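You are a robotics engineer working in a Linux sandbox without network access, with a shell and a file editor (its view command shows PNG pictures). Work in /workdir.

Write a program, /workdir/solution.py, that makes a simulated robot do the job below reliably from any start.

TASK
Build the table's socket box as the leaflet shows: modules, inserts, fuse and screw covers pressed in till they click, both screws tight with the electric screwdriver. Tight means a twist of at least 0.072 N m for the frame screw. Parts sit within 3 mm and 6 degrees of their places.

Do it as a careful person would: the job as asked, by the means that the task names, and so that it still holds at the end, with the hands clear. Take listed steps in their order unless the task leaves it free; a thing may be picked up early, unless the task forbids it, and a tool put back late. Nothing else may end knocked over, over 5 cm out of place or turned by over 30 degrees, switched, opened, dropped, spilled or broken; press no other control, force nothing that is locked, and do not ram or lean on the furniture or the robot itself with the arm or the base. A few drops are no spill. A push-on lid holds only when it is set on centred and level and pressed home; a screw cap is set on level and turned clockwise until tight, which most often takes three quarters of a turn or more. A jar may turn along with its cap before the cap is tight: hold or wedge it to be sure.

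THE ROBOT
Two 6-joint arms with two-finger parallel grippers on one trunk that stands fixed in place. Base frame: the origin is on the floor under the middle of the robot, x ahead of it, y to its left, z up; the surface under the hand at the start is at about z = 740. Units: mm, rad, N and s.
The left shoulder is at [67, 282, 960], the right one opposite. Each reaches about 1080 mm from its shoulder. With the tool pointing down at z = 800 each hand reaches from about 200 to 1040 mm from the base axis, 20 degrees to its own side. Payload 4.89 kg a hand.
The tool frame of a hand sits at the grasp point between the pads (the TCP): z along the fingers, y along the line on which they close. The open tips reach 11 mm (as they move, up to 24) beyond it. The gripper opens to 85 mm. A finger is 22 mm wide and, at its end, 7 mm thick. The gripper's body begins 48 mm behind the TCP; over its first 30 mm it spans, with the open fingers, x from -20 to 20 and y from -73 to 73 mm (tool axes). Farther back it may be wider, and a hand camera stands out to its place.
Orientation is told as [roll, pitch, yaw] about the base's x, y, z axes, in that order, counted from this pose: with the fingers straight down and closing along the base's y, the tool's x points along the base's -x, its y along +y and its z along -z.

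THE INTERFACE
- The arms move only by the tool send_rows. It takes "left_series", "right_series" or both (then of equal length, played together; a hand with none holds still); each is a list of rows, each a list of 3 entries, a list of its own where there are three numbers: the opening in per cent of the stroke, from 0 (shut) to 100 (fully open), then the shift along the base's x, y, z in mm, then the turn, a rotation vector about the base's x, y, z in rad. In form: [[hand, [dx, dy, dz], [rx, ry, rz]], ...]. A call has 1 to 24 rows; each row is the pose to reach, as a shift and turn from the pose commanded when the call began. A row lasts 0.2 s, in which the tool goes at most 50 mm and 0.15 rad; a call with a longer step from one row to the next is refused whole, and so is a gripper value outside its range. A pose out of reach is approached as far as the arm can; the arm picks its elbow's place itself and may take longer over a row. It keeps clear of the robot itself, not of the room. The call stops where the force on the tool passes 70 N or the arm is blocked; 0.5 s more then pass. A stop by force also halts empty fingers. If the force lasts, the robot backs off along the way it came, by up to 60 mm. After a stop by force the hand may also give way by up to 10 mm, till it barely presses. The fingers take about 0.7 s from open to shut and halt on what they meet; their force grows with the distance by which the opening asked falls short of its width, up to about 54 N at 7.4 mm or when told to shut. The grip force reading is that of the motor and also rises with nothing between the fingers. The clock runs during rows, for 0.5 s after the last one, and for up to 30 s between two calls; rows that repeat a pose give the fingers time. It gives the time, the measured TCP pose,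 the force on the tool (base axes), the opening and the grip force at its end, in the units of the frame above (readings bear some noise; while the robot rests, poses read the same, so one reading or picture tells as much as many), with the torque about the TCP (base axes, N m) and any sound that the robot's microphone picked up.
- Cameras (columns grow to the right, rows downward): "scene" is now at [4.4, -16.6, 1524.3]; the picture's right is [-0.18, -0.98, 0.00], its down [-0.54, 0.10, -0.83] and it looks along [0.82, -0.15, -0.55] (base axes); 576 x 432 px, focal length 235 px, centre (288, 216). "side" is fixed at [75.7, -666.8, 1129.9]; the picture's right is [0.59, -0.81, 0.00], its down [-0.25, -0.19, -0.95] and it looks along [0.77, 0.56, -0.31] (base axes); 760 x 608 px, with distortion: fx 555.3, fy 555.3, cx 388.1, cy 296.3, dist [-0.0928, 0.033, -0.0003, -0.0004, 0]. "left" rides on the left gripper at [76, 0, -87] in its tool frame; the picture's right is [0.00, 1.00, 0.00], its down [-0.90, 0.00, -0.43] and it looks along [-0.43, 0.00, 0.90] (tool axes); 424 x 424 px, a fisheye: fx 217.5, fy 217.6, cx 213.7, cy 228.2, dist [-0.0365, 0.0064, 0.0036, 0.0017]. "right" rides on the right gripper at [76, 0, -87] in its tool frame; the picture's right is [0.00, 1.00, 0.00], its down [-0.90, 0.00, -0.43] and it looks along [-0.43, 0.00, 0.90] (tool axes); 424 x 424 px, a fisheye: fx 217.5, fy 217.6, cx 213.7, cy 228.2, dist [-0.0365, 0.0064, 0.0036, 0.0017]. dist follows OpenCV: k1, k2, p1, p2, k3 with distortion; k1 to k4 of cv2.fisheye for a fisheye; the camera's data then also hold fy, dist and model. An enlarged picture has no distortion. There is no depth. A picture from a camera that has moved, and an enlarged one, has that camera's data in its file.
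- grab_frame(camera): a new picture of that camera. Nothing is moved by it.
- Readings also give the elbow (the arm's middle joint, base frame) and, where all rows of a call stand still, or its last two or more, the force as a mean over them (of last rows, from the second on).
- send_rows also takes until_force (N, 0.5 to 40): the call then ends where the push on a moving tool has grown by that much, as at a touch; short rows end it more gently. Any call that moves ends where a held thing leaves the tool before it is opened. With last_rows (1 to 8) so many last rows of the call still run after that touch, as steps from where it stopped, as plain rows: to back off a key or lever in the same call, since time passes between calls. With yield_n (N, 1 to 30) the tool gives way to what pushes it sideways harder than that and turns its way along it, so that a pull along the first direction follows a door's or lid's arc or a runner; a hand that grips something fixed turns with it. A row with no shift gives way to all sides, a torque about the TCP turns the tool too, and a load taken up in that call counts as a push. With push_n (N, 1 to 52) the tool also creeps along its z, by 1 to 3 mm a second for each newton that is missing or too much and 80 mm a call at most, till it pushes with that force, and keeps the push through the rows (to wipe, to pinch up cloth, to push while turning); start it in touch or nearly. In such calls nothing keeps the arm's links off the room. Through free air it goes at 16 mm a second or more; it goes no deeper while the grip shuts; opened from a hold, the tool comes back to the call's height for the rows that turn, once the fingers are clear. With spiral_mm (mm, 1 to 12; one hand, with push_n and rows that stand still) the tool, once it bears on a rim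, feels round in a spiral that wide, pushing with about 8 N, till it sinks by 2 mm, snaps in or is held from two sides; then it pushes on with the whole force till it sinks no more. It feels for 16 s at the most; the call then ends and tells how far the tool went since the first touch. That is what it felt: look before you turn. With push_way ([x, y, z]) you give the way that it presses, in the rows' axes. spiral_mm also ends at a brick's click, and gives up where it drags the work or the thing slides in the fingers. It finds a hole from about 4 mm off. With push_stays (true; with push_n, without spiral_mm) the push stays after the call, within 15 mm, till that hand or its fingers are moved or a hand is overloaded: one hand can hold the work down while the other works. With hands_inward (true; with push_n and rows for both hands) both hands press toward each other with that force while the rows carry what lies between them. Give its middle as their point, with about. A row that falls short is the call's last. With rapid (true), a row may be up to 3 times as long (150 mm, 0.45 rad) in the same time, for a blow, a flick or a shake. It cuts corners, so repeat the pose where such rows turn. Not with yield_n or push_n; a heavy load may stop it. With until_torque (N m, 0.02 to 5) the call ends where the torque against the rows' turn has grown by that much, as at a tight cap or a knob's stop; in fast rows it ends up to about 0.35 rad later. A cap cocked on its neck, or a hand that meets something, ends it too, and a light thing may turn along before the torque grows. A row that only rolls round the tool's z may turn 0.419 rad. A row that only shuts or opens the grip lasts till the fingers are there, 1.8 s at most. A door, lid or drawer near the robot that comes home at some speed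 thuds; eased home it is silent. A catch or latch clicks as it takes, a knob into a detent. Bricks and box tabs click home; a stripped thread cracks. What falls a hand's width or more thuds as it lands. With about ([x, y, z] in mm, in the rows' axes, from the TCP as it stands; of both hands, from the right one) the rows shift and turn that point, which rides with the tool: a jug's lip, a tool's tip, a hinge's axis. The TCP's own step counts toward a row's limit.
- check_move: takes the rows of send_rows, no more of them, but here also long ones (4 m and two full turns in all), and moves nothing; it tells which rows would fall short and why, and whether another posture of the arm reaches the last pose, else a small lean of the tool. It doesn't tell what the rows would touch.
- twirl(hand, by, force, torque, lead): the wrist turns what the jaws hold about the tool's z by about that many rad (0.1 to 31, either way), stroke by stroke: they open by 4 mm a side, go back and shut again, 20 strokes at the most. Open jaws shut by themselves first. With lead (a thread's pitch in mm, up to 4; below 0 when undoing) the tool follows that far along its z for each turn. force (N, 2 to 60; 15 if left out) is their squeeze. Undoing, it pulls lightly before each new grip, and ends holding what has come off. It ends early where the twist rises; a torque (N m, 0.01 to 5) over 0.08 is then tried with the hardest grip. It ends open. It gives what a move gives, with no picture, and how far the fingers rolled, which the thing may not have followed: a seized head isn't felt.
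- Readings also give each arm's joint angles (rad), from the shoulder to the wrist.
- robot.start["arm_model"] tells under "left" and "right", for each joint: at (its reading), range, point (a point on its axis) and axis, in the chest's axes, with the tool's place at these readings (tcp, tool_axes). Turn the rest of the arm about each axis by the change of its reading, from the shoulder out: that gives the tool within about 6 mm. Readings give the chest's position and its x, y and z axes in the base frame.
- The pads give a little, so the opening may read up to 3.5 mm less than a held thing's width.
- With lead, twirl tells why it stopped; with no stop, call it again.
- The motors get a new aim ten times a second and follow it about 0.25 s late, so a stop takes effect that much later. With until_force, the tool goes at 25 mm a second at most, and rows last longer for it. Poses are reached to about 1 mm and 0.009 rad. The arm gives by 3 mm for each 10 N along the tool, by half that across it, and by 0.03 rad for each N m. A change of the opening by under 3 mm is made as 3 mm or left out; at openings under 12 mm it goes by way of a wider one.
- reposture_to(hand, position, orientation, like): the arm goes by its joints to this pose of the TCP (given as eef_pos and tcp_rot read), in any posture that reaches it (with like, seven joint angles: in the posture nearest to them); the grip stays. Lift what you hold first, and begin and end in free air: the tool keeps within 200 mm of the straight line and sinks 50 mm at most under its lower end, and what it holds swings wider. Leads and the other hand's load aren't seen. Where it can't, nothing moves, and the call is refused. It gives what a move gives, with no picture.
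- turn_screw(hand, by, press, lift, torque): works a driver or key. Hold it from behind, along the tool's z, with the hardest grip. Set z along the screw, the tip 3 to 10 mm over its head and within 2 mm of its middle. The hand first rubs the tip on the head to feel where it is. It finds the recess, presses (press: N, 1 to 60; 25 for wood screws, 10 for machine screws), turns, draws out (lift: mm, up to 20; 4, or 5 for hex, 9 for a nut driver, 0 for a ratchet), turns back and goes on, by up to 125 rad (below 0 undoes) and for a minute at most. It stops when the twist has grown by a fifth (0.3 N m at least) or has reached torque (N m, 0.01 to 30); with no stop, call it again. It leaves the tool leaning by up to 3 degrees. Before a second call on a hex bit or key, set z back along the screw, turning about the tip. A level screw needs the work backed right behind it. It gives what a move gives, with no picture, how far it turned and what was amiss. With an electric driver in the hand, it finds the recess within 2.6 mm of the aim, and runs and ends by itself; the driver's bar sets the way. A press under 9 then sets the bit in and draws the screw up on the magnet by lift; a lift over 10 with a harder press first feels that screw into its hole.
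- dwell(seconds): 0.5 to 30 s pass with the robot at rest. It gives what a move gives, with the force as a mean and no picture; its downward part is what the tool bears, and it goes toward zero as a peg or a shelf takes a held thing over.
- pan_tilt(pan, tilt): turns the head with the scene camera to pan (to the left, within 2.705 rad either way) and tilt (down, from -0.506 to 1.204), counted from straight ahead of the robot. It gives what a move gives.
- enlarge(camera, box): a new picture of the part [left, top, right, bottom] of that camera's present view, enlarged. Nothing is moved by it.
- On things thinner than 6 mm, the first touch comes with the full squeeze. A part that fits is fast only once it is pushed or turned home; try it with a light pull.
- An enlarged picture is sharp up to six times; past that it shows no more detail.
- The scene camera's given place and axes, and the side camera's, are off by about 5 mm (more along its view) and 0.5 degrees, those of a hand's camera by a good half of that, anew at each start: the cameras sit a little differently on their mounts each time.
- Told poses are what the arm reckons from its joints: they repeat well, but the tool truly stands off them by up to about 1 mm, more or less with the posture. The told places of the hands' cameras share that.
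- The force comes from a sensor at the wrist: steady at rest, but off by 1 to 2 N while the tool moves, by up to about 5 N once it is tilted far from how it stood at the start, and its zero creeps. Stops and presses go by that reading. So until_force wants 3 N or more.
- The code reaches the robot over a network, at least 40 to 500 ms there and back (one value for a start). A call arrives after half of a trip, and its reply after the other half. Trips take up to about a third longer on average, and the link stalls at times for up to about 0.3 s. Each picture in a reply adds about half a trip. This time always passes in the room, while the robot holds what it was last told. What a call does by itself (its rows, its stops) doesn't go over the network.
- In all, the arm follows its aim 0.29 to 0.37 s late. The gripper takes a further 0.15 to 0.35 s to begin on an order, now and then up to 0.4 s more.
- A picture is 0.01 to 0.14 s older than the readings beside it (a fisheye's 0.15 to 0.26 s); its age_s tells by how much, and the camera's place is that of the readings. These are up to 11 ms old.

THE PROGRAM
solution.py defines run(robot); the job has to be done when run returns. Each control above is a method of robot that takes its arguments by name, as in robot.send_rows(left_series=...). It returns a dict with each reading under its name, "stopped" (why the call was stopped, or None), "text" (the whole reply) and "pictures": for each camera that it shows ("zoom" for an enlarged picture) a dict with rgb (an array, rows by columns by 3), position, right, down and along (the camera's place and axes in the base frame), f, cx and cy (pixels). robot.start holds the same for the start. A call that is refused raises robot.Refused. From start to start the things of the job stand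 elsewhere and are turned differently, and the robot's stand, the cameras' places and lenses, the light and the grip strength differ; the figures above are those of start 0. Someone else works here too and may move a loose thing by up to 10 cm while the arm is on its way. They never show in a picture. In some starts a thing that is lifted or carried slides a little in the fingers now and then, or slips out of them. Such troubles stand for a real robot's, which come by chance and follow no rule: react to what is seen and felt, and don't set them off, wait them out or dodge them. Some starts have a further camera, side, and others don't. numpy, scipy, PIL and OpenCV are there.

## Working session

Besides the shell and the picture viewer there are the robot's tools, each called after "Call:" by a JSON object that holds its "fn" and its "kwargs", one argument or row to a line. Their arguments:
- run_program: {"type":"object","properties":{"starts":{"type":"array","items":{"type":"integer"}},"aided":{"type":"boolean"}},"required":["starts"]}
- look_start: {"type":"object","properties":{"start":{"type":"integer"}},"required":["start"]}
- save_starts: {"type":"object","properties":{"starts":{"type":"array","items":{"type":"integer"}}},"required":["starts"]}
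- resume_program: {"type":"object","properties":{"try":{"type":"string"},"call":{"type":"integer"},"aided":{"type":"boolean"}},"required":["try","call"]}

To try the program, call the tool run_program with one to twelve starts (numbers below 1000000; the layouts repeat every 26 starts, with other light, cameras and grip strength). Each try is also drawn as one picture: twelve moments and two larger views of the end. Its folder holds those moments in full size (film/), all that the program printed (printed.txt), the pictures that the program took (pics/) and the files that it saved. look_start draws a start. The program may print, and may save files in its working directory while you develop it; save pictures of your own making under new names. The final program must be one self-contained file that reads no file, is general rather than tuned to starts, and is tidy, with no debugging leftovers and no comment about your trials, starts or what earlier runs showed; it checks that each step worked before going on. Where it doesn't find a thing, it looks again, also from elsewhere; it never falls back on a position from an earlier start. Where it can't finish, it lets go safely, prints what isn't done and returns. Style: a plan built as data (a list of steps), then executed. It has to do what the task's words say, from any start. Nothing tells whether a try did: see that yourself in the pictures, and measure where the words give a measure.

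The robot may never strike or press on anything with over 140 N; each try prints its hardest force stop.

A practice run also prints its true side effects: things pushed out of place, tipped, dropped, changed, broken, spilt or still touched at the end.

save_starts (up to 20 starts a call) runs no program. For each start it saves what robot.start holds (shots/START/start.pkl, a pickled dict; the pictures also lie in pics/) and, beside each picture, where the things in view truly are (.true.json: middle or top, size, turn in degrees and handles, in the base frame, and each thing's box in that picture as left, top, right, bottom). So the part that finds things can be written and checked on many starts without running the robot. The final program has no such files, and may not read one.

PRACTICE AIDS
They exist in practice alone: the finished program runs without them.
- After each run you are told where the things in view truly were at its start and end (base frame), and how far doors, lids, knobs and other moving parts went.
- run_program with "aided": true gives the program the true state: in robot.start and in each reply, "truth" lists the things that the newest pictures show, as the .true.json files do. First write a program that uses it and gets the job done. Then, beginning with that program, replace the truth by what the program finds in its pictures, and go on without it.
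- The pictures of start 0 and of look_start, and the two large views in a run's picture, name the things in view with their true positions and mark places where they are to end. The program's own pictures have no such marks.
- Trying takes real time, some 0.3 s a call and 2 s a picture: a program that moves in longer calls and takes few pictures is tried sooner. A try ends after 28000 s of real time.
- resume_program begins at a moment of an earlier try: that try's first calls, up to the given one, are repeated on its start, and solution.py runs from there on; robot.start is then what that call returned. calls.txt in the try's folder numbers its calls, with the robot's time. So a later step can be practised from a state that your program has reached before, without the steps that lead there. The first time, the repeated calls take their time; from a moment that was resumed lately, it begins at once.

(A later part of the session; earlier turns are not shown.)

Call:
{"fn": "run_program", "kwargs": {
  "starts": [6],
  "aided": true
}}

```text
start 6: the program ran to its end; ended at 349 s after 157 calls; force stops 0; side effects: none; picture: runs/018_start6/film.png
truly, at the start (base frame, mm): socket box housing middle [796.0, 59.0, 760.0], turned -94.0 degrees; power inlet middle [922.0, -59.0, 753.0], turned 177.0 degrees; cable grommet middle [709.0, -197.0, 753.0], turned -30.0 degrees; trim frame middle [710.0, 50.0, 745.0], turned -90.0 degrees; switch module middle [854.0, 348.0, 763.0], turned -163.0 degrees; mains module middle [669.0, 453.0, 762.0], turned 22.0 degrees; mains module middle [919.0, 504.0, 762.0], turned -17.0 degrees; charger module middle [888.0, 236.0, 762.0], turned 167.0 degrees; grey jack carrier middle [756.0, 309.0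, 762.0], turned 27.0 degrees; beige jack carrier middle [751.0, 417.0, 762.0], turned -163.0 degrees; blue network insert middle [657.0, -360.0, 747.0], turned 164.0 degrees; yellow network insert middle [653.0, 29.0, 747.0], turned 171.0 degrees; purple video insert middle [746.0, -362.0, 747.0], turned 128.0 degrees; green audio insert middle [909.0, -5.0, 747.0], turned -148.0 degrees; fuse carrier middle [729.0, -267.0, 746.0], turned 6.0 degrees; frame screw middle [655.0, -110.0, 744.0], turned -58.0 degrees
truly, at the end (base frame, mm): socket box housing middle [796.0, 59.0, 760.0], turned -94.0 degrees; power inlet middle [806.0, 232.0, 767.0], turned 86.0 degrees; cable grommet middle [785.0, -114.0, 767.0], turned -94.0 degrees; trim frame middle [710.0, 50.0, 745.0], turned -90.0 degrees; switch module middle [803.0, 181.0, 771.0], turned -93.0 degrees; mains module middle [669.0, 453.0, 762.0], turned 22.0 degrees; mains module middle [919.0, 504.0, 762.0], turned -17.0 degrees; charger module middle [888.0, 236.0, 762.0], turned 167.0 degrees; grey jack carrier middle [756.0, 309.0, 762.0], turned 27.0 degrees; beige jack carrier middle [751.0, 417.0, 762.0], turned -163.0 degrees; blue network insert middle [657.0, -360.0, 747.0], turned 164.0 degrees; yellow network insert middle [653.0, 29.0, 747.0], turned 171.0 degrees; purple video insert middle [746.0, -362.0, 747.0], turned 128.0 degrees; green audio insert middle [909.0, -5.0, 747.0], turned -148.0 degrees; fuse carrier middle [729.0, -267.0, 746.0], turned 6.0 degrees; frame screw middle [655.0, -110.0, 744.0], turned -58.0 degrees
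 [ 0.  -0.  -0.1]
  line up [-2.44 -0.26 -0.14] 0.002
  in: touched True sunk 0.5 of 11.0 force [ 1. -1.  1.] []
  spiral: sunk 12.9 moved [ -1.4  -0.3 -12.4] stopped in row 5 (left hand): it sank and bears again, or is held from two sides; the commanded pose is now the measured one []
  press left lean 0: first -0.7, at 25 N -0.8 [-6.  1. 23.] []
  press left lean 0: first -0.7, at 50 N -0.9 [-17.   3.  51.] []
  #11 inspect grommet 0.97 [ 0.9 -0.1 -1.5]
grommet: r w17 0>0 c0.2
  #12 confirm grommet 0.93 [-1.  -0.4  0.6]
  take: touched False short 0.3 floor 14.1 force [-1.  0.  1.]
  take: width 16.8 force [-0.  0.  0.] seat [ 0.2 -0.3  0.4]
  #13 held 0.92 [-0.3 -0.  -0.2] -0.0
  #14 confirm housing 0.92 [-3.1 -0.2 -2.2]
  line up [-2.64  0.65 -1.61] 0.006
  #15 held 0.92 [-0.1 -0.   0.1] -0.0
  #16 confirm housing 0.92 [0.4 0.3 0.5]
  line up [0.34 0.63 0.82] 0.003
  #17 held 0.92 [-0.  -0.   0.1] -0.0
  #18 confirm housing 0.92 [0.1 0.1 0.2]
  line up [0.24 0.3  0.32] 0.003
  #19 held 0.93 [-0.  0.  0.] -0.0
  #20 confirm housing 0.93 [ 0.  -0.1 -0.1]
  line up [ 0.24 -0.13  0.23] 0.003
  in: touched False sunk 14.7 of 14.2 force [-0.  0.  1.] []
  press right lean 0: first -0.2, at 25 N -0.3 [-6. -1. 26.] []
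  press right lean 0: first -0.2, at 50 N -0.4 [-13.  -4.  51.] []
  #21 inspect switch 0.95 [-0.6  2.1 -0.9]
switch: l w45 0>0 c0.1
  #22 confirm switch 0.88 [ 1.6 -1.6 -0.1]
  take: touched False short 0.7 floor 30.6 force [1. 1. 0.]
  take: width 44.9 force [1. 1. 0.] seat [0.2 0.3 0.8]
  #23 held 0.82 [0.4 0.  0.4] -0.0
  #24 confirm housing 0.92 [2.1 0.  0.5]
  line up [ 1.46 -0.34  1.95] 0.006
  #25 held 0.82 [-0.  -0.   0.1] -0.0
  #26 confirm housing 0.90 [0.2 0.2 0.2]
  line up [-1.94  0.08  0.54] 0.005
  #27 held 0.83 [-0. -0.  0.] -0.0
  #28 confirm housing 0.91 [-0.2 -0.2 -0.1]
  line up [-2.14 -0.45  0.01] 0.007
  #29 held 0.83 [-0.  0.  0.] -0.0
  #30 confirm housing 0.91 [ 0.   0.1 -0. ]
  line up [-1.57 -0.36 -0.04] 0.004
  in: touched True sunk 2.5 of 29.8 force [-0.  1.  0.] []
  spiral: sunk 14.0 moved [ -0.7  -0.2 -11.5] stopped in row 5 (left hand): it sank and bears again, or is held from two sides; the commanded pose is now the measured one []
  press left lean 0: first 18.1, at 25 N 10.9 [-2.  2. 21.] []
  press left lean 0: first 18.1, at 50 N -0.3 [-9.  2. 45.] ['heard: snap']
TROUBLE the left arm did not get through (stopped in row 4 (left hand): the held thing left the tool; the commanded pose is now the measured one)
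```

```bash
cd /workdir && ls && wc -l src/*.py dev/*.py && cat src/05_dev.py src/10_geometry.py src/20_robot.py
```

```text
dev
pics
runs
shots
solution.py
src
start0
    26 src/05_dev.py
    85 src/10_geometry.py
   219 src/20_robot.py
   212 src/30_shapes.py
   241 src/35_parts.py
   370 src/40_vision.py
    68 src/50_motion.py
   178 src/55_bench.py
   146 src/60_grasp.py
   193 src/70_skills.py
    22 src/80_plan.py
   111 dev/adj.py
    64 dev/base0.py
    32 dev/c1.py
    35 dev/c2.py
     9 dev/d.py
    11 dev/e1.py
    21 dev/e2.py
    10 dev/e3.py
    18 dev/e4.py
    35 dev/e5.py
    51 dev/e6.py
    25 dev/e7.py
    22 dev/geo.py
     9 dev/lay.py
    60 dev/lib.py
    19 dev/mont.py
     7 dev/r1.py
    27 dev/sim.py
    23 dev/t1.py
    10 dev/t10.py
    11 dev/t11.py
     7 dev/t12.py
    14 dev/t13.py
    15 dev/t14.py
    21 dev/t15.py
     3 dev/t16.py
    11 dev/t17.py
    18 dev/t2.py
    11 dev/t3.py
    11 dev/t4.py
     7 dev/t5.py
    58 dev/t6.py
    18 dev/t7.py
    27 dev/t8.py
     9 dev/t9.py
  2600 total
VERBOSE = 1
def note(text, level=1):
    if level <= VERBOSE: print(text)
def describe(m):
    def lean(t): return round(math.degrees(math.acos(min(1,-t[2,2])))*(1 if t[2,0]>=0 else -1))
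    return f"{m.side[0]} w{m.grasp.widths:.0f} {lean(m.source@m.grasp.tools)}>{lean(m.target@m.grasp.tools)} c{m.cost:.1f}"+("" if m.arrives else f" via {m.target[:2,3].round(0)} z{m.target[2,2]:.0f}")
SHOTS = []
def shot(label, view, shape, guess, place):
    import pickle
    p = view.picture
    im = cv2.resize((255 * (p.rgb / 255.) ** 0.75).astype('u1'), None, fx=1.5, fy=1.5, interpolation=cv2.INTER_CUBIC)
    pts, ac, w = view.outline(shape, place)
    for q, ww in zip(p.project(pts), w):
        cv2.circle(im, tuple(np.round(((q + .5) * 1.5 - .5) * 8).astype(int)), 7, (255, 255, 0) if ww > 0.5 else (0, 255, 255), -1, cv2.LINE_AA, 3)
    im = np.ascontiguousarray(im[::-1, ::-1]); n = len(SHOTS); SHOTS.append(label)
    cv2.putText(im, f'{n} {label}', (4, 22), 0, 0.75, (0, 255, 255), 2)
    cv2.imwrite(f'd{n:03d}.jpg', im[:, :, ::-1], [cv2.IMWRITE_JPEG_QUALITY, 85])
    pickle.dump(dict(label=label, picture=dict(rgb=p.rgb, place=p.place, f=p.f, centre=p.centre, tool=p.tool, opening=p.opening, table=p.table),
                     blockers=(view.blockers.poses, view.blockers.halves), edges=shape.edges.astype('f4'), spots=shape.spots.astype('f4'), colours=shape.colours,
                     boxes=(shape.boxes.poses, shape.boxes.halves), guess=guess, place=place), open(f'd{n:03d}.pkl', 'wb'))
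    return n
def note(text, level=1):
    open('trace.txt', 'a').write(text + '\n')
    if level <= VERBOSE: print(text)
def trace(arm, goal, rows, options):
    note(f"      {arm.side[0]} n{len(rows)} d{np.round(rows[-1][1], 1)} at {arm.tool[:3, 3].round(1)} err {(arm.tool - goal)[:3, 3].round(2)} {(1000 * turn_vector(arm.tool[:3, :3] @ goal[:3, :3].T)).round(0)} F{arm.force.round(0)} w{arm.opening} {options or ''} {arm.stopped or ''} {[l for l in arm.text.splitlines() if l.startswith('heard')] or ''}", 9)
import itertools
import math
from collections import Counter
from dataclasses import dataclass, field
from functools import lru_cache

import cv2
import numpy as np
from scipy.spatial.transform import Rotation

cv2.setNumThreads(1)

# ----------------------------------------------------------------------------
# Geometry: poses are 4 x 4 matrices in the base frame, in mm and rad
# ----------------------------------------------------------------------------

X, Y, Z = np.eye(3)
TABLE = 740.0


class Trouble(Exception):
    """A step did not go as planned; the caller may look again and retry."""


def unit(v):
    v = np.asarray(v, float)
    return v / np.maximum(np.linalg.norm(v, axis=-1, keepdims=True), 1e-12)


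def turn(vector):
    return Rotation.from_rotvec(np.asarray(vector, float)).as_matrix()


def turn_vector(matrix):
    return Rotation.from_matrix(matrix).as_rotvec()


def pose(position=(0, 0, 0), axes=None):
    position = np.asarray(position, float)
    axes = np.eye(3) if axes is None else np.asarray(axes, float)
    out = np.zeros(np.broadcast_shapes(position.shape[:-1], axes.shape[:-2]) + (4, 4))
    out[..., :3, :3], out[..., :3, 3], out[..., 3, 3] = axes, position, 1
    return out


def inverse(t):
    back = np.swapaxes(t[..., :3, :3], -1, -2)
    return pose(-(back @ t[..., :3, 3:])[..., 0], back)


def apply(t, points):
    return np.asarray(points, float) @ np.swapaxes(t[..., :3, :3], -1, -2) + t[..., None, :3, 3]


def point_of(t, point):
    return t[..., :3, :3] @ np.asarray(point, float) + t[..., :3, 3]


def shifted(t, shift):
    return pose(t[..., :3, 3] + shift, t[..., :3, :3])


def twisted(t, twist, pivot):
    """The pose t, turned about the pivot and shifted; twist = (shift, turn)."""
    spin = turn(twist[3:])
    return pose(spin @ (t[:3, 3] - pivot) + pivot + twist[:3], spin @ t[:3, :3])


def gap(a, b):
    """Distance and angle between two poses."""
    return (np.linalg.norm(a[:3, 3] - b[:3, 3]),
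            np.linalg.norm(turn_vector(a[:3, :3] @ b[:3, :3].T)))


def heading(angle):
    return np.stack([np.cos(angle), np.sin(angle), np.zeros_like(angle)], -1)


def tool_axes(closing, pointing):
    """Tool axes from the fingers' closing line and the way they point."""
    closing, pointing = np.broadcast_arrays(unit(closing), unit(pointing))
    return np.stack([np.cross(closing, pointing), closing, pointing], -1)


DOWN = tool_axes(Y, -Z)


# ----------------------------------------------------------------------------
# The robot: kinematics, body, motion and cameras
# ----------------------------------------------------------------------------

SIDES = {"right": 1.0, "left": -1.0}
ARM_BASE = np.array([60.0, -420.0, 960.0])      # of the right arm; the left is its mirror image
UPPER_ARM, FOREARM, SIDE_STEP, WRIST_LINK, TOOL_LENGTH = 425.0, 392.0, 134.0, 100.0, 242.0
MAX_STRETCH, MAX_ROLL = 808.0, 2.95
STROKE, PAD_HALF = 85.0, 11.0


def tip_length(opening):
    """How far the finger tips reach beyond the TCP at this opening."""
    return math.sqrt(57.15 ** 2 - (opening / 2 - 5.5) ** 2) - 32.3


class Posture:
    """The arm's posture for one or many tool poses, elbow up and wrist ahead."""

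    def __init__(self, side, tools):
        flip = np.array([1, SIDES[side], 1])
        pointing, back = tools[..., :3, 2] * flip, tools[..., :3, 0] * flip
        wrist = tools[..., :3, 3] * flip - TOOL_LENGTH * pointing - ARM_BASE
        radius = np.maximum(np.hypot(wrist[..., 0], wrist[..., 1]), SIDE_STEP + 1)
        swing = np.arctan2(wrist[..., 1], wrist[..., 0]) - np.arcsin(SIDE_STEP / radius)
        ahead, inward = heading(swing), heading(swing + math.pi / 2)
        link = unit(np.cross(pointing, inward))
        knuckle = wrist - WRIST_LINK * link
        out, up = (knuckle * ahead).sum(-1), knuckle[..., 2]
        self.stretch = np.hypot(out, up)
        cosine = (UPPER_ARM ** 2 + self.stretch ** 2 - FOREARM ** 2) / (2 * UPPER_ARM * self.stretch)
        lift = np.arctan2(up, out) + np.arccos(np.clip(cosine, -1, 1))
        elbow = UPPER_ARM * (np.cos(lift)[..., None] * ahead + np.sin(lift)[..., None] * Z)
        self.roll = np.arctan2(-(back * np.cross(pointing, link)).sum(-1), -(back * link).sum(-1))
        pitch = np.arctan2(link[..., 2], (link * ahead).sum(-1))
        self.ok = ((self.stretch < MAX_STRETCH) & (out > 180) & (np.abs(self.roll) < MAX_ROLL)
                   & (np.abs((pointing * inward).sum(-1)) < 0.9) & (pitch > -1.1) & (pitch < 1.5))
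        forearm_end = knuckle - SIDE_STEP * inward
        joints = [wrist, wrist - 30 * pointing, wrist - 50 * link, knuckle + 25 * inward,
                  knuckle - 20 * inward, knuckle - 75 * inward]
        joints += [forearm_end + (elbow - forearm_end) * k for k in (0, 0.12, 0.24, 0.36, 0.5)]
        self.centres = (np.stack(joints, -2) + ARM_BASE) * flip
        self.radii = np.array([45, 45, 45, 50, 50, 50, 52, 50, 50, 50, 50.0])


def rolled_tools(side, positions, pointings, rolls):
    """Tool poses from their places, the way they point and the last joint's angle."""
    pointings = unit(pointings)
    tools = pose(positions, tool_axes(np.cross(pointings, X + 0.3 * Z), pointings))
    extra = (rolls - Posture(side, tools).roll) * SIDES[side]
    return tools @ pose(axes=turn(extra[..., None] * Z))


@lru_cache(None)
def hand_balls(opening):
    """The gripper as balls (x, y, z, radius) in the tool frame; the first 28 are the pads."""
    half, tip, balls = opening / 2, tip_length(opening), []
    for sign in (-1, 1):
        for y in (half + 1.5, half + 5.5):
            balls += [(x, sign * y, tip - 1.5, 1.5) for x in (-9.9, 0, 9.9)]
            balls += [(x, sign * y, tip - z, 1.5) for x in (-9.9, 9.9) for z in (10, 20)]
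    for sign in (-1, 1):
        balls += [(x, sign * (half + 8), tip - z, 5) for x in (-5, 5) for z in (11, 21, 31)]
        for x in (-8, 8):
            balls += [(x, sign * (half + 6), tip - 43, 9), (x, sign * (half + 22), tip - 47, 9),
                      (x, sign * (half * 0.7 + 35), tip - 68, 10),
                      (x, sign * (half * 0.3 + 54), -62 - half * 0.5, 10)]
    balls += [(0, 0, -72, 24), (0, -24, -80, 22), (0, 24, -80, 22), (-42, 0, -98, 21)]
    balls += [(0, 0, z, 42) for z in (-128, -160, -195)]
    balls += [(82, 0, -98, 23), (52, 0, -113, 12)]
    return np.array(balls, float)


@dataclass
class Picture:
    """An undistorted picture; `place` is the camera's pose (x right, y down, z along)."""
    rgb: np.ndarray
    place: np.ndarray
    f: float
    centre: np.ndarray
    tool: np.ndarray = None         # the pose and opening of the hand that took it
    opening: float = STROKE
    table: np.ndarray = None        # the table's colour as this camera sees it
    cache: dict = field(default_factory=dict)

    @property
    def eye(self):
        return self.place[:3, 3]

    def project(self, points):
        local = (np.asarray(points, float) - self.eye) @ self.place[:3, :3]
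        return self.f * local[..., :2] / np.maximum(local[..., 2:], 1.0) + self.centre

    def on_level(self, pixels, z):
        """Where the rays of these pixels meet the height z."""
        flat = (np.asarray(pixels, float) - self.centre) / self.f
        rays = np.concatenate([flat, np.ones(flat.shape[:-1] + (1,))], -1) @ self.place[:3, :3].T
        return self.eye + rays * (z - self.eye[2]) / np.minimum(rays[..., 2:], -1e-3)

    def inside(self, pixels, border=3):
        size = np.array(self.rgb.shape[1::-1])
        return ((pixels >= border) & (pixels < size - 1 - border)).all(-1)

    def scale(self, point):
        """Pixels to the millimetre at this point."""
        return self.f / max((point - self.eye) @ self.place[:3, 2], 1.0)


def camera_place(data):
    axes = np.stack([data["right"], data["down"], data["along"]], 1)
    return pose(data["position"], Rotation.from_matrix(axes).as_matrix())


class Arm:
    """One arm, with its gripper and its camera."""

    def __init__(self, robot, side):
        self.robot, self.side = robot, side
        self.lens = robot.start["pictures"][side]
        self.asked_opening = STROKE
        self.sounds = []
        self._read(robot.start)
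        self.aim = self.tool
        self.mount = inverse(self.tool) @ camera_place(self.lens)
        self.camera_fix = np.eye(4)         # from the told to the true place of the camera
        self.table = None                   # the table's colour as this camera sees it
        self.held = None                    # the thing between the fingers

    @property
    def place(self):
        return self.tool

    def _read(self, reply):
        get = lambda name: reply[f"{self.side}_{name}"]
        self.tool = pose(get("eef_pos"), Rotation.from_euler("xyz", get("tcp_rot")).as_matrix() @ DOWN)
        self.force = np.array(get("wrist_force"))
        self.opening = get("grip_width")
        self.stopped, self.text = reply["stopped"], reply["text"]
        self.sounds += [line for line in self.text.split("\n") if line.startswith("heard")]

    def call(self, control, **arguments):
        self._read(getattr(self.robot, control)(**arguments))

    def send(self, tools, **options):
        """Plays these tool poses as rows; False if the call was stopped."""
        for first in range(0, len(tools), 20):
            part = tools[first:first + 20]
            rows = [[round(100 * self.asked_opening / STROKE, 2),
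                     (t[:3, 3] - self.aim[:3, 3]).round(3).tolist(),
                     turn_vector(t[:3, :3] @ self.aim[:3, :3].T).round(5).tolist()] for t in part]
            self.call("send_rows", **{f"{self.side}_series": rows}, **options)
            trace(self, part[-1], rows, options)
            distance, angle = gap(part[-1], self.tool)
            lost = self.stopped or "push_n" in options or distance > 3 or angle > 0.03
            self.aim = self.tool if lost else part[-1]
            if self.stopped:
                return False
        return True

    def line(self, goal, step=30.0, **options):
        """Moves straight to the goal, by rows of at most `step` mm."""
        distance, angle = gap(goal, self.aim)
        count = max(1, math.ceil(distance / step), math.ceil(angle / 0.12))
        twist = np.concatenate([goal[:3, 3] - self.aim[:3, 3],
                                turn_vector(goal[:3, :3] @ self.aim[:3, :3].T)])
        tools = [twisted(self.aim, twist * (k + 1) / count, self.aim[:3, 3]) for k in range(count)]
        return self.send(tools + [goal], **options)

    def feel(self, depth, step=1.5, force=4.0):
        """Goes gently down by `depth` mm; True if it touched something on the way."""
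        return not self.line(shifted(self.aim, -depth * Z), step, until_force=force)

    def push(self, force, rows=5, **options):
        """Presses straight down with this force."""
        self.send([self.aim] * rows, push_n=force, push_way=[0, 0, -1], **options)

    def rise(self, height, step=10.0):
        if not self.line(shifted(self.aim, height * Z), step):
            raise Trouble(f"the {self.side} hand could not rise ({self.stopped})")

    def settle(self, goal, size=1.0):
        """Comes to rest exactly at a nearby goal: a dying wobble frees the joints' friction."""
        outward = unit((goal[:3, 3] - ARM_BASE * [1, SIDES[self.side], 1]) * [1, 1, 0])
        wobble = size * np.concatenate([2.5 * np.cross(Z, outward) - 1.5 * outward + 1.5 * Z,
                                        0.012 * goal[:3, 2] + 0.006 * goal[:3, 0]])
        swings = (1, -0.8, 0.6, -0.45, 0.3, -0.2, 0.1, 0, 0, 0)
        if gap(goal, self.aim)[0] > 3 or gap(goal, self.aim)[1] > 0.03:
            self.line(goal, 8)
        for _ in range(3):
            self.send([twisted(goal, wobble * k, goal[:3, 3]) for k in swings])
            distance, angle = gap(goal, self.tool)
            if self.stopped or (distance < 0.35 and angle < 0.004):
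                break
            self.aim = self.tool

    def grip(self, opening):
        """Opens or shuts the fingers, and gives the width that they come to."""
        self.asked_opening = float(np.clip(opening, 0, STROKE))
        self.send([self.aim])
        return self.opening

    def camera(self, tool):
        return tool @ self.mount @ self.camera_fix

    def photo(self, point, radius):
        """An enlarged picture of the ball with this radius round the point."""
        local = point_of(inverse(self.camera(self.tool)), point)
        angle = math.atan2(math.hypot(*local[:2]), local[2])
        half = np.clip(self.lens["f"] * math.atan(radius / np.linalg.norm(local)), 36, 110)
        away = min(self.lens["f"] * angle * (1 - 0.035 * angle ** 2), 215 - 1.3 * half)
        spot = away * unit(local[:2]) + [self.lens["cx"], self.lens["cy"]]
        spot = np.clip(spot, half, np.array(self.lens["rgb"].shape[1::-1]) - half)
        box = [int(v) for v in (*(spot - half), *(spot + half))]
        data = self.robot.enlarge(camera=self.side, box=box)["pictures"]["zoom"]
        self.tool = camera_place(data) @ inverse(self.mount)
        return Picture(np.asarray(data["rgb"]), self.camera(self.tool), data["f"],
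                       np.array([data["cx"], data["cy"]]) - 0.5, self.tool, self.opening, self.table)
```

```bash
cd /workdir && cat src/30_shapes.py src/35_parts.py
```

```text
# ----------------------------------------------------------------------------
# Shapes: the edges, colours and bulk of things, in their own frames
# ----------------------------------------------------------------------------

class Boxes:
    """Solid boxes, which block the view and the way."""

    def __init__(self, poses=(), halves=()):
        self.poses, self.halves = np.reshape(poses, (-1, 4, 4)), np.reshape(halves, (-1, 3))

    @staticmethod
    def between(low, high, axes=None):
        box = Boxes(pose(np.add(low, high) / 2), np.abs(np.subtract(high, low)) / 2)
        return box.moved(pose(axes=axes))

    def __add__(self, other):
        return Boxes(np.concatenate([self.poses, other.poses]), np.concatenate([self.halves, other.halves]))

    def moved(self, t):
        return Boxes(t @ self.poses, self.halves)

    def grown(self, by):
        return Boxes(self.poses, np.maximum(self.halves + by, 0.01))

    def corners(self):
        signs = np.array(list(itertools.product((-1, 1), repeat=3)))
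        return apply(self.poses, self.halves[:, None] * signs)

    def points(self, spacing=16.0):
        """Points throughout the boxes, their corners among them."""
        grids = [itertools.product(*(np.linspace(-h, h, 2 + int(2 * h / spacing)) for h in half)) for half in self.halves]
        return np.vstack([apply(box, list(points)) for box, points in zip(self.poses, grids)])

    def near(self, points, distance):
        """Those boxes that may come within this distance of the points."""
        points, corners = np.reshape(points, (-1, 3)), self.corners()
        keep = ((corners.min(1) < points.max(0) + distance) & (corners.max(1) > points.min(0) - distance)).all(1)
        return Boxes(self.poses[keep], self.halves[keep])

    def distance(self, points, limit=70.0):
        """From each point to the nearest box, up to the limit; below zero inside one."""
        flat = points.reshape(-1, 3)
        least = np.array(np.broadcast_to(limit, points.shape[:-1]), float).ravel()
        close, corners = np.arange(len(flat)), self.corners()
        for k in np.argsort(-corners[..., 2].max(1)):
            low, high, box = corners[k].min(0), corners[k].max(0), self.poses[k]
            some = close = close[flat[close, 2] - least[close] < high[2]]
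            for axis in (1, 0):
                some = some[np.abs(flat[some, axis] - box[axis, 3]) < (high - low)[axis] / 2 + least[some]]
            beyond = np.abs((flat[some] - box[:3, 3]) @ box[:3, :3]) - self.halves[k]
            outside = np.linalg.norm(np.maximum(beyond, 0), axis=1)
            least[some] = np.minimum(least[some], outside + np.minimum(beyond.max(1), 0))
        return least.reshape(points.shape[:-1])

    def hide(self, points, eye):
        """Which of the points are hidden from the eye."""
        if not len(self.poses) or not len(points):
            return np.zeros(len(points), bool)
        back = inverse(self.poses)
        start = apply(back, points)
        rays = point_of(back, eye)[:, None] - start
        rays = np.where(np.abs(rays) < 1e-9, 1e-9, rays)
        middle, spread = -start / rays, self.halves[:, None] / np.abs(rays)
        enter, leave = (middle - spread).max(-1), (middle + spread).min(-1)
        return ((enter < leave) & (leave > 0) & (enter < 1)).any(0)


def rectangle(half_x, half_y, x=0.0, y=0.0):
    return np.array([(-half_x, -half_y), (half_x, -half_y), (half_x, half_y), (-half_x, half_y)]) + (x, y)


def circle(radius, x=0.0, y=0.0):
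    """A polygon whose sides touch the circle at their middles."""
    corners = heading(np.arange(24) * math.tau / 24)[:, :2]
    return corners * radius / math.cos(math.pi / 24) + (x, y)


def within(outline, point, margin):
    return cv2.pointPolygonTest(np.float32(outline), (float(point[0]), float(point[1])), True) > margin


class Shape:
    """A thing as the camera and the fingers meet it.

    edges: rows of the centre of the rounding (3), the direction (3), the normals of the two
    faces (3 each), the rounding's radius, and how clear the edge is when both faces show.
    spots: rows of a point on the surface (3) and its normal (3); colours: what each looks like.
    tells: the point, normal and colour of those spots that show which way round it lies.
    """

    def __init__(self, spacing):
        self.spacing = spacing
        self.edges, self.spots, self.colours = np.zeros((0, 14)), np.zeros((0, 6)), np.zeros(0, "U12")
        self.boxes, self.tells = Boxes(), []

    @property
    def middle(self):
        return (self.edges[:, :3].min(0) + self.edges[:, :3].max(0)) / 2

    @property
    def size(self):
        return np.linalg.norm(np.ptp(self.edges[:, :3], axis=0))

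    def edge(self, a, b, first, second, rounding=0.0, crease=None, inset=0.0):
        a, b, first, second = (np.asarray(v, float) for v in (a, b, first, second))
        length, way = np.linalg.norm(b - a) - 2 * inset, unit(b - a)
        count = max(1, round(length / self.spacing))
        start = a + inset * way - rounding * (first + second) / (1 + first @ second)
        crease = 1 / (1 + 3 * rounding ** 2) if crease is None else crease
        rows = [[*(start + way * length * (k + 0.5) / count), *way, *first, *second, rounding, crease]
                for k in range(count)]
        self.edges = np.vstack([self.edges, rows])
        return self

    def spot(self, point, normal, colour):
        self.spots = np.vstack([self.spots, [*point, *normal]])
        self.colours = np.append(self.colours, colour)
        return self

    def tell(self, point, normal, colour):
        self.tells.append((np.array(point, float), normal, colour))
        return self

    @staticmethod
    def sides(outline, z):
        corners = np.column_stack([outline, np.full(len(outline), z)])
        return [(a, b, unit(np.cross(b - a, Z))) for a, b in zip(corners, np.roll(corners, -1, 0))]

    def rim(self, outline, z, up=1, outward=1, rounding=0.0):
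        """The edge round a level face, or (outward -1) round a hole or (0) a print on it."""
        for a, b, normal in self.sides(outline, z):
            self.edge(a, b, up * Z, outward * normal if outward else up * Z, rounding,
                      inset=0 if len(outline) > 20 else rounding + 0.3)
        return self

    def face(self, outline, z, colour, up=1, margin=1.0):
        low, high = outline.min(0) + 1.5 * margin, outline.max(0) - 1.5 * margin
        counts = np.maximum(((high - low) / (2 * self.spacing)).round().astype(int) + 1, 2)
        for point in itertools.product(*map(np.linspace, low, high, counts)):
            if within(outline, point, margin / 2):
                self.spot((*point, z), up * Z, colour)
        return self

    def walls(self, outline, low, high, colour, rounding=0.0):
        sides = self.sides(outline, 0)
        for (a, b, normal), (_, _, following) in zip(sides, sides[1:] + sides[:1]):
            if np.cross(normal, following)[2] > 0:
                self.edge(b + low * Z, b + high * Z, normal, following, rounding, inset=rounding + 0.3)
            count = max(1, round(np.linalg.norm(b - a) / (4 * self.spacing)))
            for k, level in itertools.product(range(count if colour else 0), (0.3, 0.7)):
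                self.spot(a + (b - a) * (k + 0.5) / count + (low + level * (high - low)) * Z, normal, colour)
        return self

    def prism(self, outline, low, high, colour, rounding=0.0):
        self.rim(outline, high, 1, 1, rounding).rim(outline, low, -1, 1, rounding)
        self.face(outline, high, colour).face(outline, low, colour, -1)
        return self.walls(outline, low, high, colour, rounding)

    def solid(self, low, high, axes=None):
        self.boxes += Boxes.between(low, high, axes)
        return self

    def block(self, half_x, half_y, low, high, colour, rounding=0.0):
        self.prism(rectangle(half_x, half_y), low, high, colour, rounding)
        return self.solid((-half_x, -half_y, low), (half_x, half_y, high))

    def turned(self, profile, colour):
        """A body of revolution about z; the profile gives (radius, z) from the bottom up."""
        profile = np.array(profile, float)
        normals = unit(np.diff(profile, axis=0)[:, ::-1] * (1, -1))
        for (radius, z), below, above in zip(profile[1:], normals, normals[1:]):
            bend = below[0] * above[1] - below[1] * above[0]
            for a, b, out in self.sides(circle(radius), z) if bend > 0 else ():
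                self.edge(a, b, below[0] * out + below[1] * Z, above[0] * out + above[1] * Z, crease=bend ** 4)
        for (radius, low), (upper, high), normal in zip(profile, profile[1:], normals):
            count = round(math.hypot(upper - radius, high - low) / (2 * self.spacing))
            for k, out in itertools.product((np.arange(count) + 0.5) / max(count, 1), heading(np.arange(10) * 0.628)):
                self.spot((radius + k * (upper - radius)) * out + (low + k * (high - low)) * Z,
                          normal[0] * out + normal[1] * Z, colour)
            for angle in np.arange(4) * math.pi / 2 if radius == upper else ():
                first, second = heading(angle), heading(angle + math.pi / 2)
                corner = radius * (first + second)
                self.edge(corner + low * Z, corner + high * Z, first, second, radius, crease=0, inset=0.2)
                self.solid((-0.92 * radius, -0.38 * radius, low), (0.92 * radius, 0.38 * radius, high),
                           turn(angle / 2 * Z))
        return self

    def blank(self, outline, z):
        """Leaves open what this part of the top face looks like."""
        keep = [normal_z < 0.9 or abs(height - z) > 4 or not within(outline, (x, y), -1)
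                for x, y, height, _, _, normal_z in self.spots]
        self.spots, self.colours = self.spots[keep], self.colours[keep]
        return self

    def mark(self, outline, z, colour=None, hole=False):
        """A print on the top face, or a hole in it."""
        self.blank(outline, z).rim(outline, z, outward=-1 if hole else 0)
        return self.face(outline, z, colour) if colour else self

    def add(self, other, place):
        """Takes in another shape, which stands at this place."""
        for name in ("edges", "spots"):
            rows = getattr(other, name).copy()
            for first in range(0, min(12, rows.shape[1]), 3):
                rows[:, first:first + 3] = rows[:, first:first + 3] @ place[:3, :3].T
            rows[:, :3] += place[:3, 3]
            setattr(self, name, np.vstack([getattr(self, name), rows]))
        self.colours = np.concatenate([self.colours, other.colours])
        self.boxes += other.boxes.moved(place)
        return self


# ----------------------------------------------------------------------------
# The parts. Each stands in its own frame as it does in the finished box:
# x to the right as seen from the FRONT label, z up, the origin in its middle
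# ----------------------------------------------------------------------------

BAYS = 49.0 * (np.arange(6) - 2.5)
SCREW_X, POCKET_X, FUSE_X, SLOT_X = 155.0, 10.5, 11.0, 173.5


def housing_shape():
    end = np.array([(179, -28), (179, -10.5), (173.5, -10.5), (173.5, -15.5), (164.5, -15.5),
                    (164.5, 15.5), (173.5, 15.5), (173.5, 10.5), (179, 10.5), (179, 28)])
    outline = np.vstack([end, -end])
    shape = Shape(2.0).solid((-179, -28, -20), (179, 28, -12))
    for a, b, normal in shape.sides(outline, 20):
        shape.edge(a, b, Z, normal, inset=0.3)
    shape.walls(rectangle(179, 28), -20, 20, None).face(outline, 20, "aluminium")
    for x in BAYS:
        shape.mark(rectangle(23, 23, x), 20, "aluminium", hole=True)
    for x in BAYS[1:] - 24.5:
        shape.solid((x - 1.5, -28, -20), (x + 1.5, 28, 20))
    for sign in (-1, 1):
        shape.mark(circle(2.7, sign * SCREW_X), 20, hole=True)
        shape.solid((-179, sign * 23, -20), (179, sign * 28, 20))
        shape.solid((sign * 145.5, -28, -20), (sign * 179, 28, 20))
    for x in (-139, -145, -133, -87, -81, -75):
        shape.tell((x, -28, 2.5), -Y, "yellow").tell((-x, 28, 2.5), Y, "not yellow")
    return shape


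def frame_shape():
    shape = Shape(2.0).prism(rectangle(179, 28), -5.5, 5.5, "black", 0.6)
    window = rectangle(146.5, 23.4)
    shape.mark(window, 5.5, hole=True).rim(window, -5.5, -1, -1)
    for sign in (-1, 1):
        shape.mark(circle(3.25, sign * SCREW_X), 5.5, hole=True)
        shape.solid((-179, sign * 23.4, -5.5), (179, sign * 28, 5.5))
        shape.solid((sign * 146.5, -28, -5.5), (sign * 179, 28, 5.5))
        for x in np.linspace(-140, 140, 40):
            shape.spot((x, sign * 25.6, 5.5), Z, "black")
    return shape


def module_shape(colour):
    shape, top, foot = Shape(2.0), rectangle(22.5, 22.5), rectangle(22.2, 22.2)
    shape.rim(top, 22, rounding=0.3).face(top, 22, colour).walls(top, -6.5, 22, colour, 0.3)
    shape.rim(foot, -22, -1, 1, 1.8).face(foot, -22, colour, -1).walls(foot, -22, -6.5, colour, 1.8)
    return shape.solid((-22.2, -22.2, -22), (22.2, 22.2, 6)).solid((-22.5, -22.5, -6.5), (22.5, 22.5, 22))


def switch_shape():
    shape = module_shape("black").mark(rectangle(7, 13, -10.3), 25, "red")
    return shape.mark(circle(6.5, FUSE_X), 22, hole=True).solid((-17.3, -13, 22), (-3.3, 13, 25))


def mains_shape():
    shape = module_shape("white").mark(circle(19.5), 22, "white", hole=True)
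    shape.boxes = Boxes.between((-22.2, -22.2, -22), (22.2, 22.2, 6.5))
    for angle in np.arange(4) * math.pi / 2:
        shape.solid((19.5, -22.5, -6.5), (22.5, 22.5, 22), turn(angle * Z))
        shape.solid((19.5, -8, 6.5), (23.5, 8, 22), turn((angle + math.pi / 4) * Z))
        shape.tell(9.5 * heading(angle) + 6.5 * Z, Z, "white" if angle % math.pi else "hole")
    return shape


def charger_shape():
    shape = module_shape("teal")
    for y in (-7.7, 7.7):
        shape.mark(rectangle(8, 3, 0, y), 22, "not teal").tell((0, y, 22), Z, "not teal").tell((y, 0, 22), Z, "teal")
    return shape


def carrier_shape(colour):
    shape = module_shape(colour)
    for x in (-POCKET_X, POCKET_X):
        shape.mark(rectangle(7.95, 8.95, x), 22, "hole", hole=True)
    return shape


def tee_shape(colour):
    half = np.array([(-8.5, -15), (-0.5, -15), (-0.5, -10), (8.5, -10)])
    shape = Shape(1.2).prism(np.vstack([half, half[::-1] * (1, -1)]), -13, 13, colour, 1.0)
    return shape.solid((-8.5, -15, -13), (-0.5, 15, 13)).solid((-0.5, -10, -13), (8.5, 10, 13))


def insert_shape(colour):
    shape = Shape(1.2).block(7.5, 8.5, -13, 13, colour, 0.9).blank(rectangle(6, 7), 13)
    for x, y in rectangle(1.0, 1.5):
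        shape.tell((x, y, 13), Z, "not " + colour).tell((x, y, -13), -Z, colour)
    return shape


def fuse_shape():
    shape = Shape(1.2).turned([(2.7, -12), (4.7, -12), (6, -10.2), (6, 13), (5, 14), (0, 14)], "orange")
    shape.turned([(0, -14), (1.7, -14), (2.7, -13), (2.7, -12)], "steel")
    for x, y in rectangle(0.8, 0.8):
        shape.tell((x, y, 14), Z, "orange").tell((x, y, -14), -Z, "not orange")
    return shape


def screw_shape():
    profile = [(0, -10), (1.6, -10), (2.4, -9), (2.4, 5.8), (4.5, 5.8), (4.5, 8.5), (3.5, 9.5), (0, 9.5)]
    return Shape(0.8).turned(profile, "steel")


def cover_shape():
    return Shape(0.8).turned([(0, -5), (7.6, -5), (7.6, -1.71), (7.7, -1.7), (7.7, 3.5), (4.6, 4.6), (0, 5)], "white")


def finger_shape():
    """The two pads of the open gripper, in the tool frame."""
    shape, tip = Shape(1.0), tip_length(STROKE)
    for sign in (-1, 1):
        inner, strip, outer = (sign * (STROKE / 2 + y) for y in (0.44, 2.03, 7.1))
        root = tip - 37.03
        shape.edge((-PAD_HALF, inner, root), (-PAD_HALF, inner, tip - 7), -X, -sign * Y)
        for y in (strip, outer):
            shape.edge((PAD_HALF, y, root), (PAD_HALF, y, tip - 7), X, X)
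        shape.edge((PAD_HALF, strip, root), (PAD_HALF, outer, root), X, X, inset=0.5)
        shape.edge((PAD_HALF, inner, tip), (PAD_HALF, outer, tip), X, Z, 4.03, crease=0, inset=0.8)
    return shape


def leaflet_shape():
    """The lower part of the leaning leaflet; x runs along its foot."""
    back = turn(-0.44 * X)
    sheet = Shape(8.0).edge((-210, 0, 0), (210, 0, 0), -Y, -Y)
    for x in (-210, 210):
        sheet.edge((x, 0, 0), (x, 0, 100), -Y, -Y)
    for x, z in itertools.product(np.linspace(-200, 200, 25), (6, 20, 35)):
        sheet.spot((x, 0, z), -Y, "white")
    shape = Shape(8.0).add(sheet, pose(axes=back)).solid((-212, 0, 0), (212, 60, 297), back)
    return shape.solid((-212, 50, 0), (212, 200, 20))


def block_shape():
    shape = Shape(3.0).block(57, 17.5, -7.5, 7.5, "wood")
    for x, radius in ((-41.3, 2.7), (0, 2.7), (41.3, 6.3)):
        shape.mark(circle(radius, x), 7.5, hole=True)
    return shape


def stand_shape():
    return Shape(3.0).block(52.5, 35, -35, 35, "wood", 0.3).mark(circle(5.3), 35, hole=True)


BIT = 75.0      # how far the tip of the driver's bit lies under its body


def driver_shape():
    """The electric screwdriver, from the tip of its bit; the red end of its bar points along -y."""
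    shape = Shape(2.0).block(20.9, 20.9, BIT, BIT + 108, "orange", 5.7)
    shape.turned([(3, BIT - 20), (12.5, BIT - 20), (14.5, BIT - 18), (14.5, BIT)], "black")
    shape.turned([(3, 10), (3, BIT - 20)], "steel")
    return shape.add(Shape(1.5).block(4, 10, BIT - 13.7, BIT - 5.3, "red", 0.6), pose([0, -21, 0]))


@dataclass
class Hold:
    """Two faces to grip: how far apart, where (a box between them), and how much of them (mm2)."""
    closing: np.ndarray
    width: float
    low: tuple
    high: tuple
    area: float
    cost: float = 0.0


UPRIGHT, ON_ITS_BACK, ON_ITS_SIDE = np.eye(3), turn(math.pi / 2 * Y), turn(math.pi / 2 * X)
END_FOR_END, SCREW_REST = turn(math.pi * X), turn(math.radians(81) * Y)


@dataclass(eq=False)
class Kind:
    """One kind of part."""
    shape: Shape
    symmetry: int = 1           # how many turns about its z leave it the same; 0 if it is round
    holds: tuple = ()
    rests: tuple = (UPRIGHT,)   # the ways in which it may be set down, the usual one first
    twin: np.ndarray = None     # a turn after which it looks much the same, but for its tells
    sink: float = 0.0           # how far it goes down from the rim of its place till it is home
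    guided: float = 0.0         # how far of that the fingers must take it

    def height(self, axes):
        """How high its origin is above the table when it rests with these axes."""
        edges = self.shape.edges
        return -(edges[:, :3] @ axes[2] - edges[:, 12]).min()

    def swing(self, place):
        """By how much its heading may have been mistaken."""
        if self.symmetry == 0 and abs(place[2, 2]) > 0.9:
            return 0.0
        return math.pi if self.shape.size < 150 else 16 / self.shape.size

    def alike(self):
        """The turns that leave it the same."""
        count = self.symmetry or 24
        return pose(axes=turn(np.arange(count)[:, None] * math.tau / count * Z))


def module(shape, symmetry=2):
    holds = (Hold(Y, 45, (-22, 0, -6), (22, 0, 22), 280), Hold(X, 45, (0, -22, -6), (0, 22, 22), 280))
    return Kind(shape, symmetry, holds, twin=turn(math.pi / 2 * Z), sink=32, guided=16)


def tee(colour):
    holds = (Hold(X, 17, (0, -9, -12), (0, 9, 12), 170), Hold(Y, 30, (-8, 0, -12), (-1, 0, 12), 80, 0.1))
    return Kind(tee_shape(colour), 1, holds, sink=26, guided=10)


def insert(colour):
    holds = (Hold(Y, 17, (-7, 0, -12), (7, 0, 12), 130), Hold(X, 15, (0, -8, -12), (0, 8, 12), 140),
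             Hold(Z, 26, (-7, -8, 0), (7, 8, 0), 150))
    return Kind(insert_shape(colour), 2, holds, (ON_ITS_BACK, UPRIGHT), END_FOR_END, sink=26, guided=9)


KINDS = {
    "leaflet": Kind(leaflet_shape()),
    "stand": Kind(stand_shape(), 2),
    "block": Kind(block_shape()),
    "driver": Kind(driver_shape(), 1, (Hold(X, 42, (0, -15, BIT + 62), (0, 15, BIT + 102), 600),)),
    "housing": Kind(housing_shape(), 1, twin=turn(math.pi * Z),
                    holds=(Hold(Y, 56, (-11, 0, -18), (11, 0, 20), 550), Hold(X, 3, (0, -12, -5), (0, 12, 20), 300, 0.5))),
    "frame": Kind(frame_shape(), 2, (Hold(Y, 56, (-11, 0, -5), (11, 0, 5), 200),
                                     Hold(Y, 4.6, (-11, 25.7, -5), (11, 25.7, 5), 200)), sink=12, guided=12),
    "switch": module(switch_shape(), 1),
    "mains": module(mains_shape()),
    "charger": module(charger_shape()),
    "grey carrier": module(carrier_shape("grey")),
    "beige carrier": module(carrier_shape("beige")),
    "inlet": tee("black"),
    "grommet": tee("red"),
    "fuse": Kind(fuse_shape(), 0, (Hold(Y, 12, (0, 0, -10), (0, 0, 13), 11), Hold(Z, 28, (-2, -2, 0), (2, 2, 0), 25, 1.0)),
                 (ON_ITS_BACK,), END_FOR_END, sink=22, guided=8),
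    "cover": Kind(cover_shape(), 0, (Hold(Y, 15.4, (-1, 0, -2), (1, 0, 3), 18),), sink=3.7, guided=3.7),
    "screw": Kind(screw_shape(), 0, (Hold(Y, 9, (-1.5, 0, 5.5), (1.5, 0, 8.5), 16), Hold(SCREW_REST.T @ X, 19.5, (-1, -1, 0), (1, 1, 0), 9, 1.0)),
                  (SCREW_REST,), sink=15.8, guided=4),
    **{f"{colour} insert": insert(colour) for colour in ("blue", "yellow", "purple", "green")},
}
```

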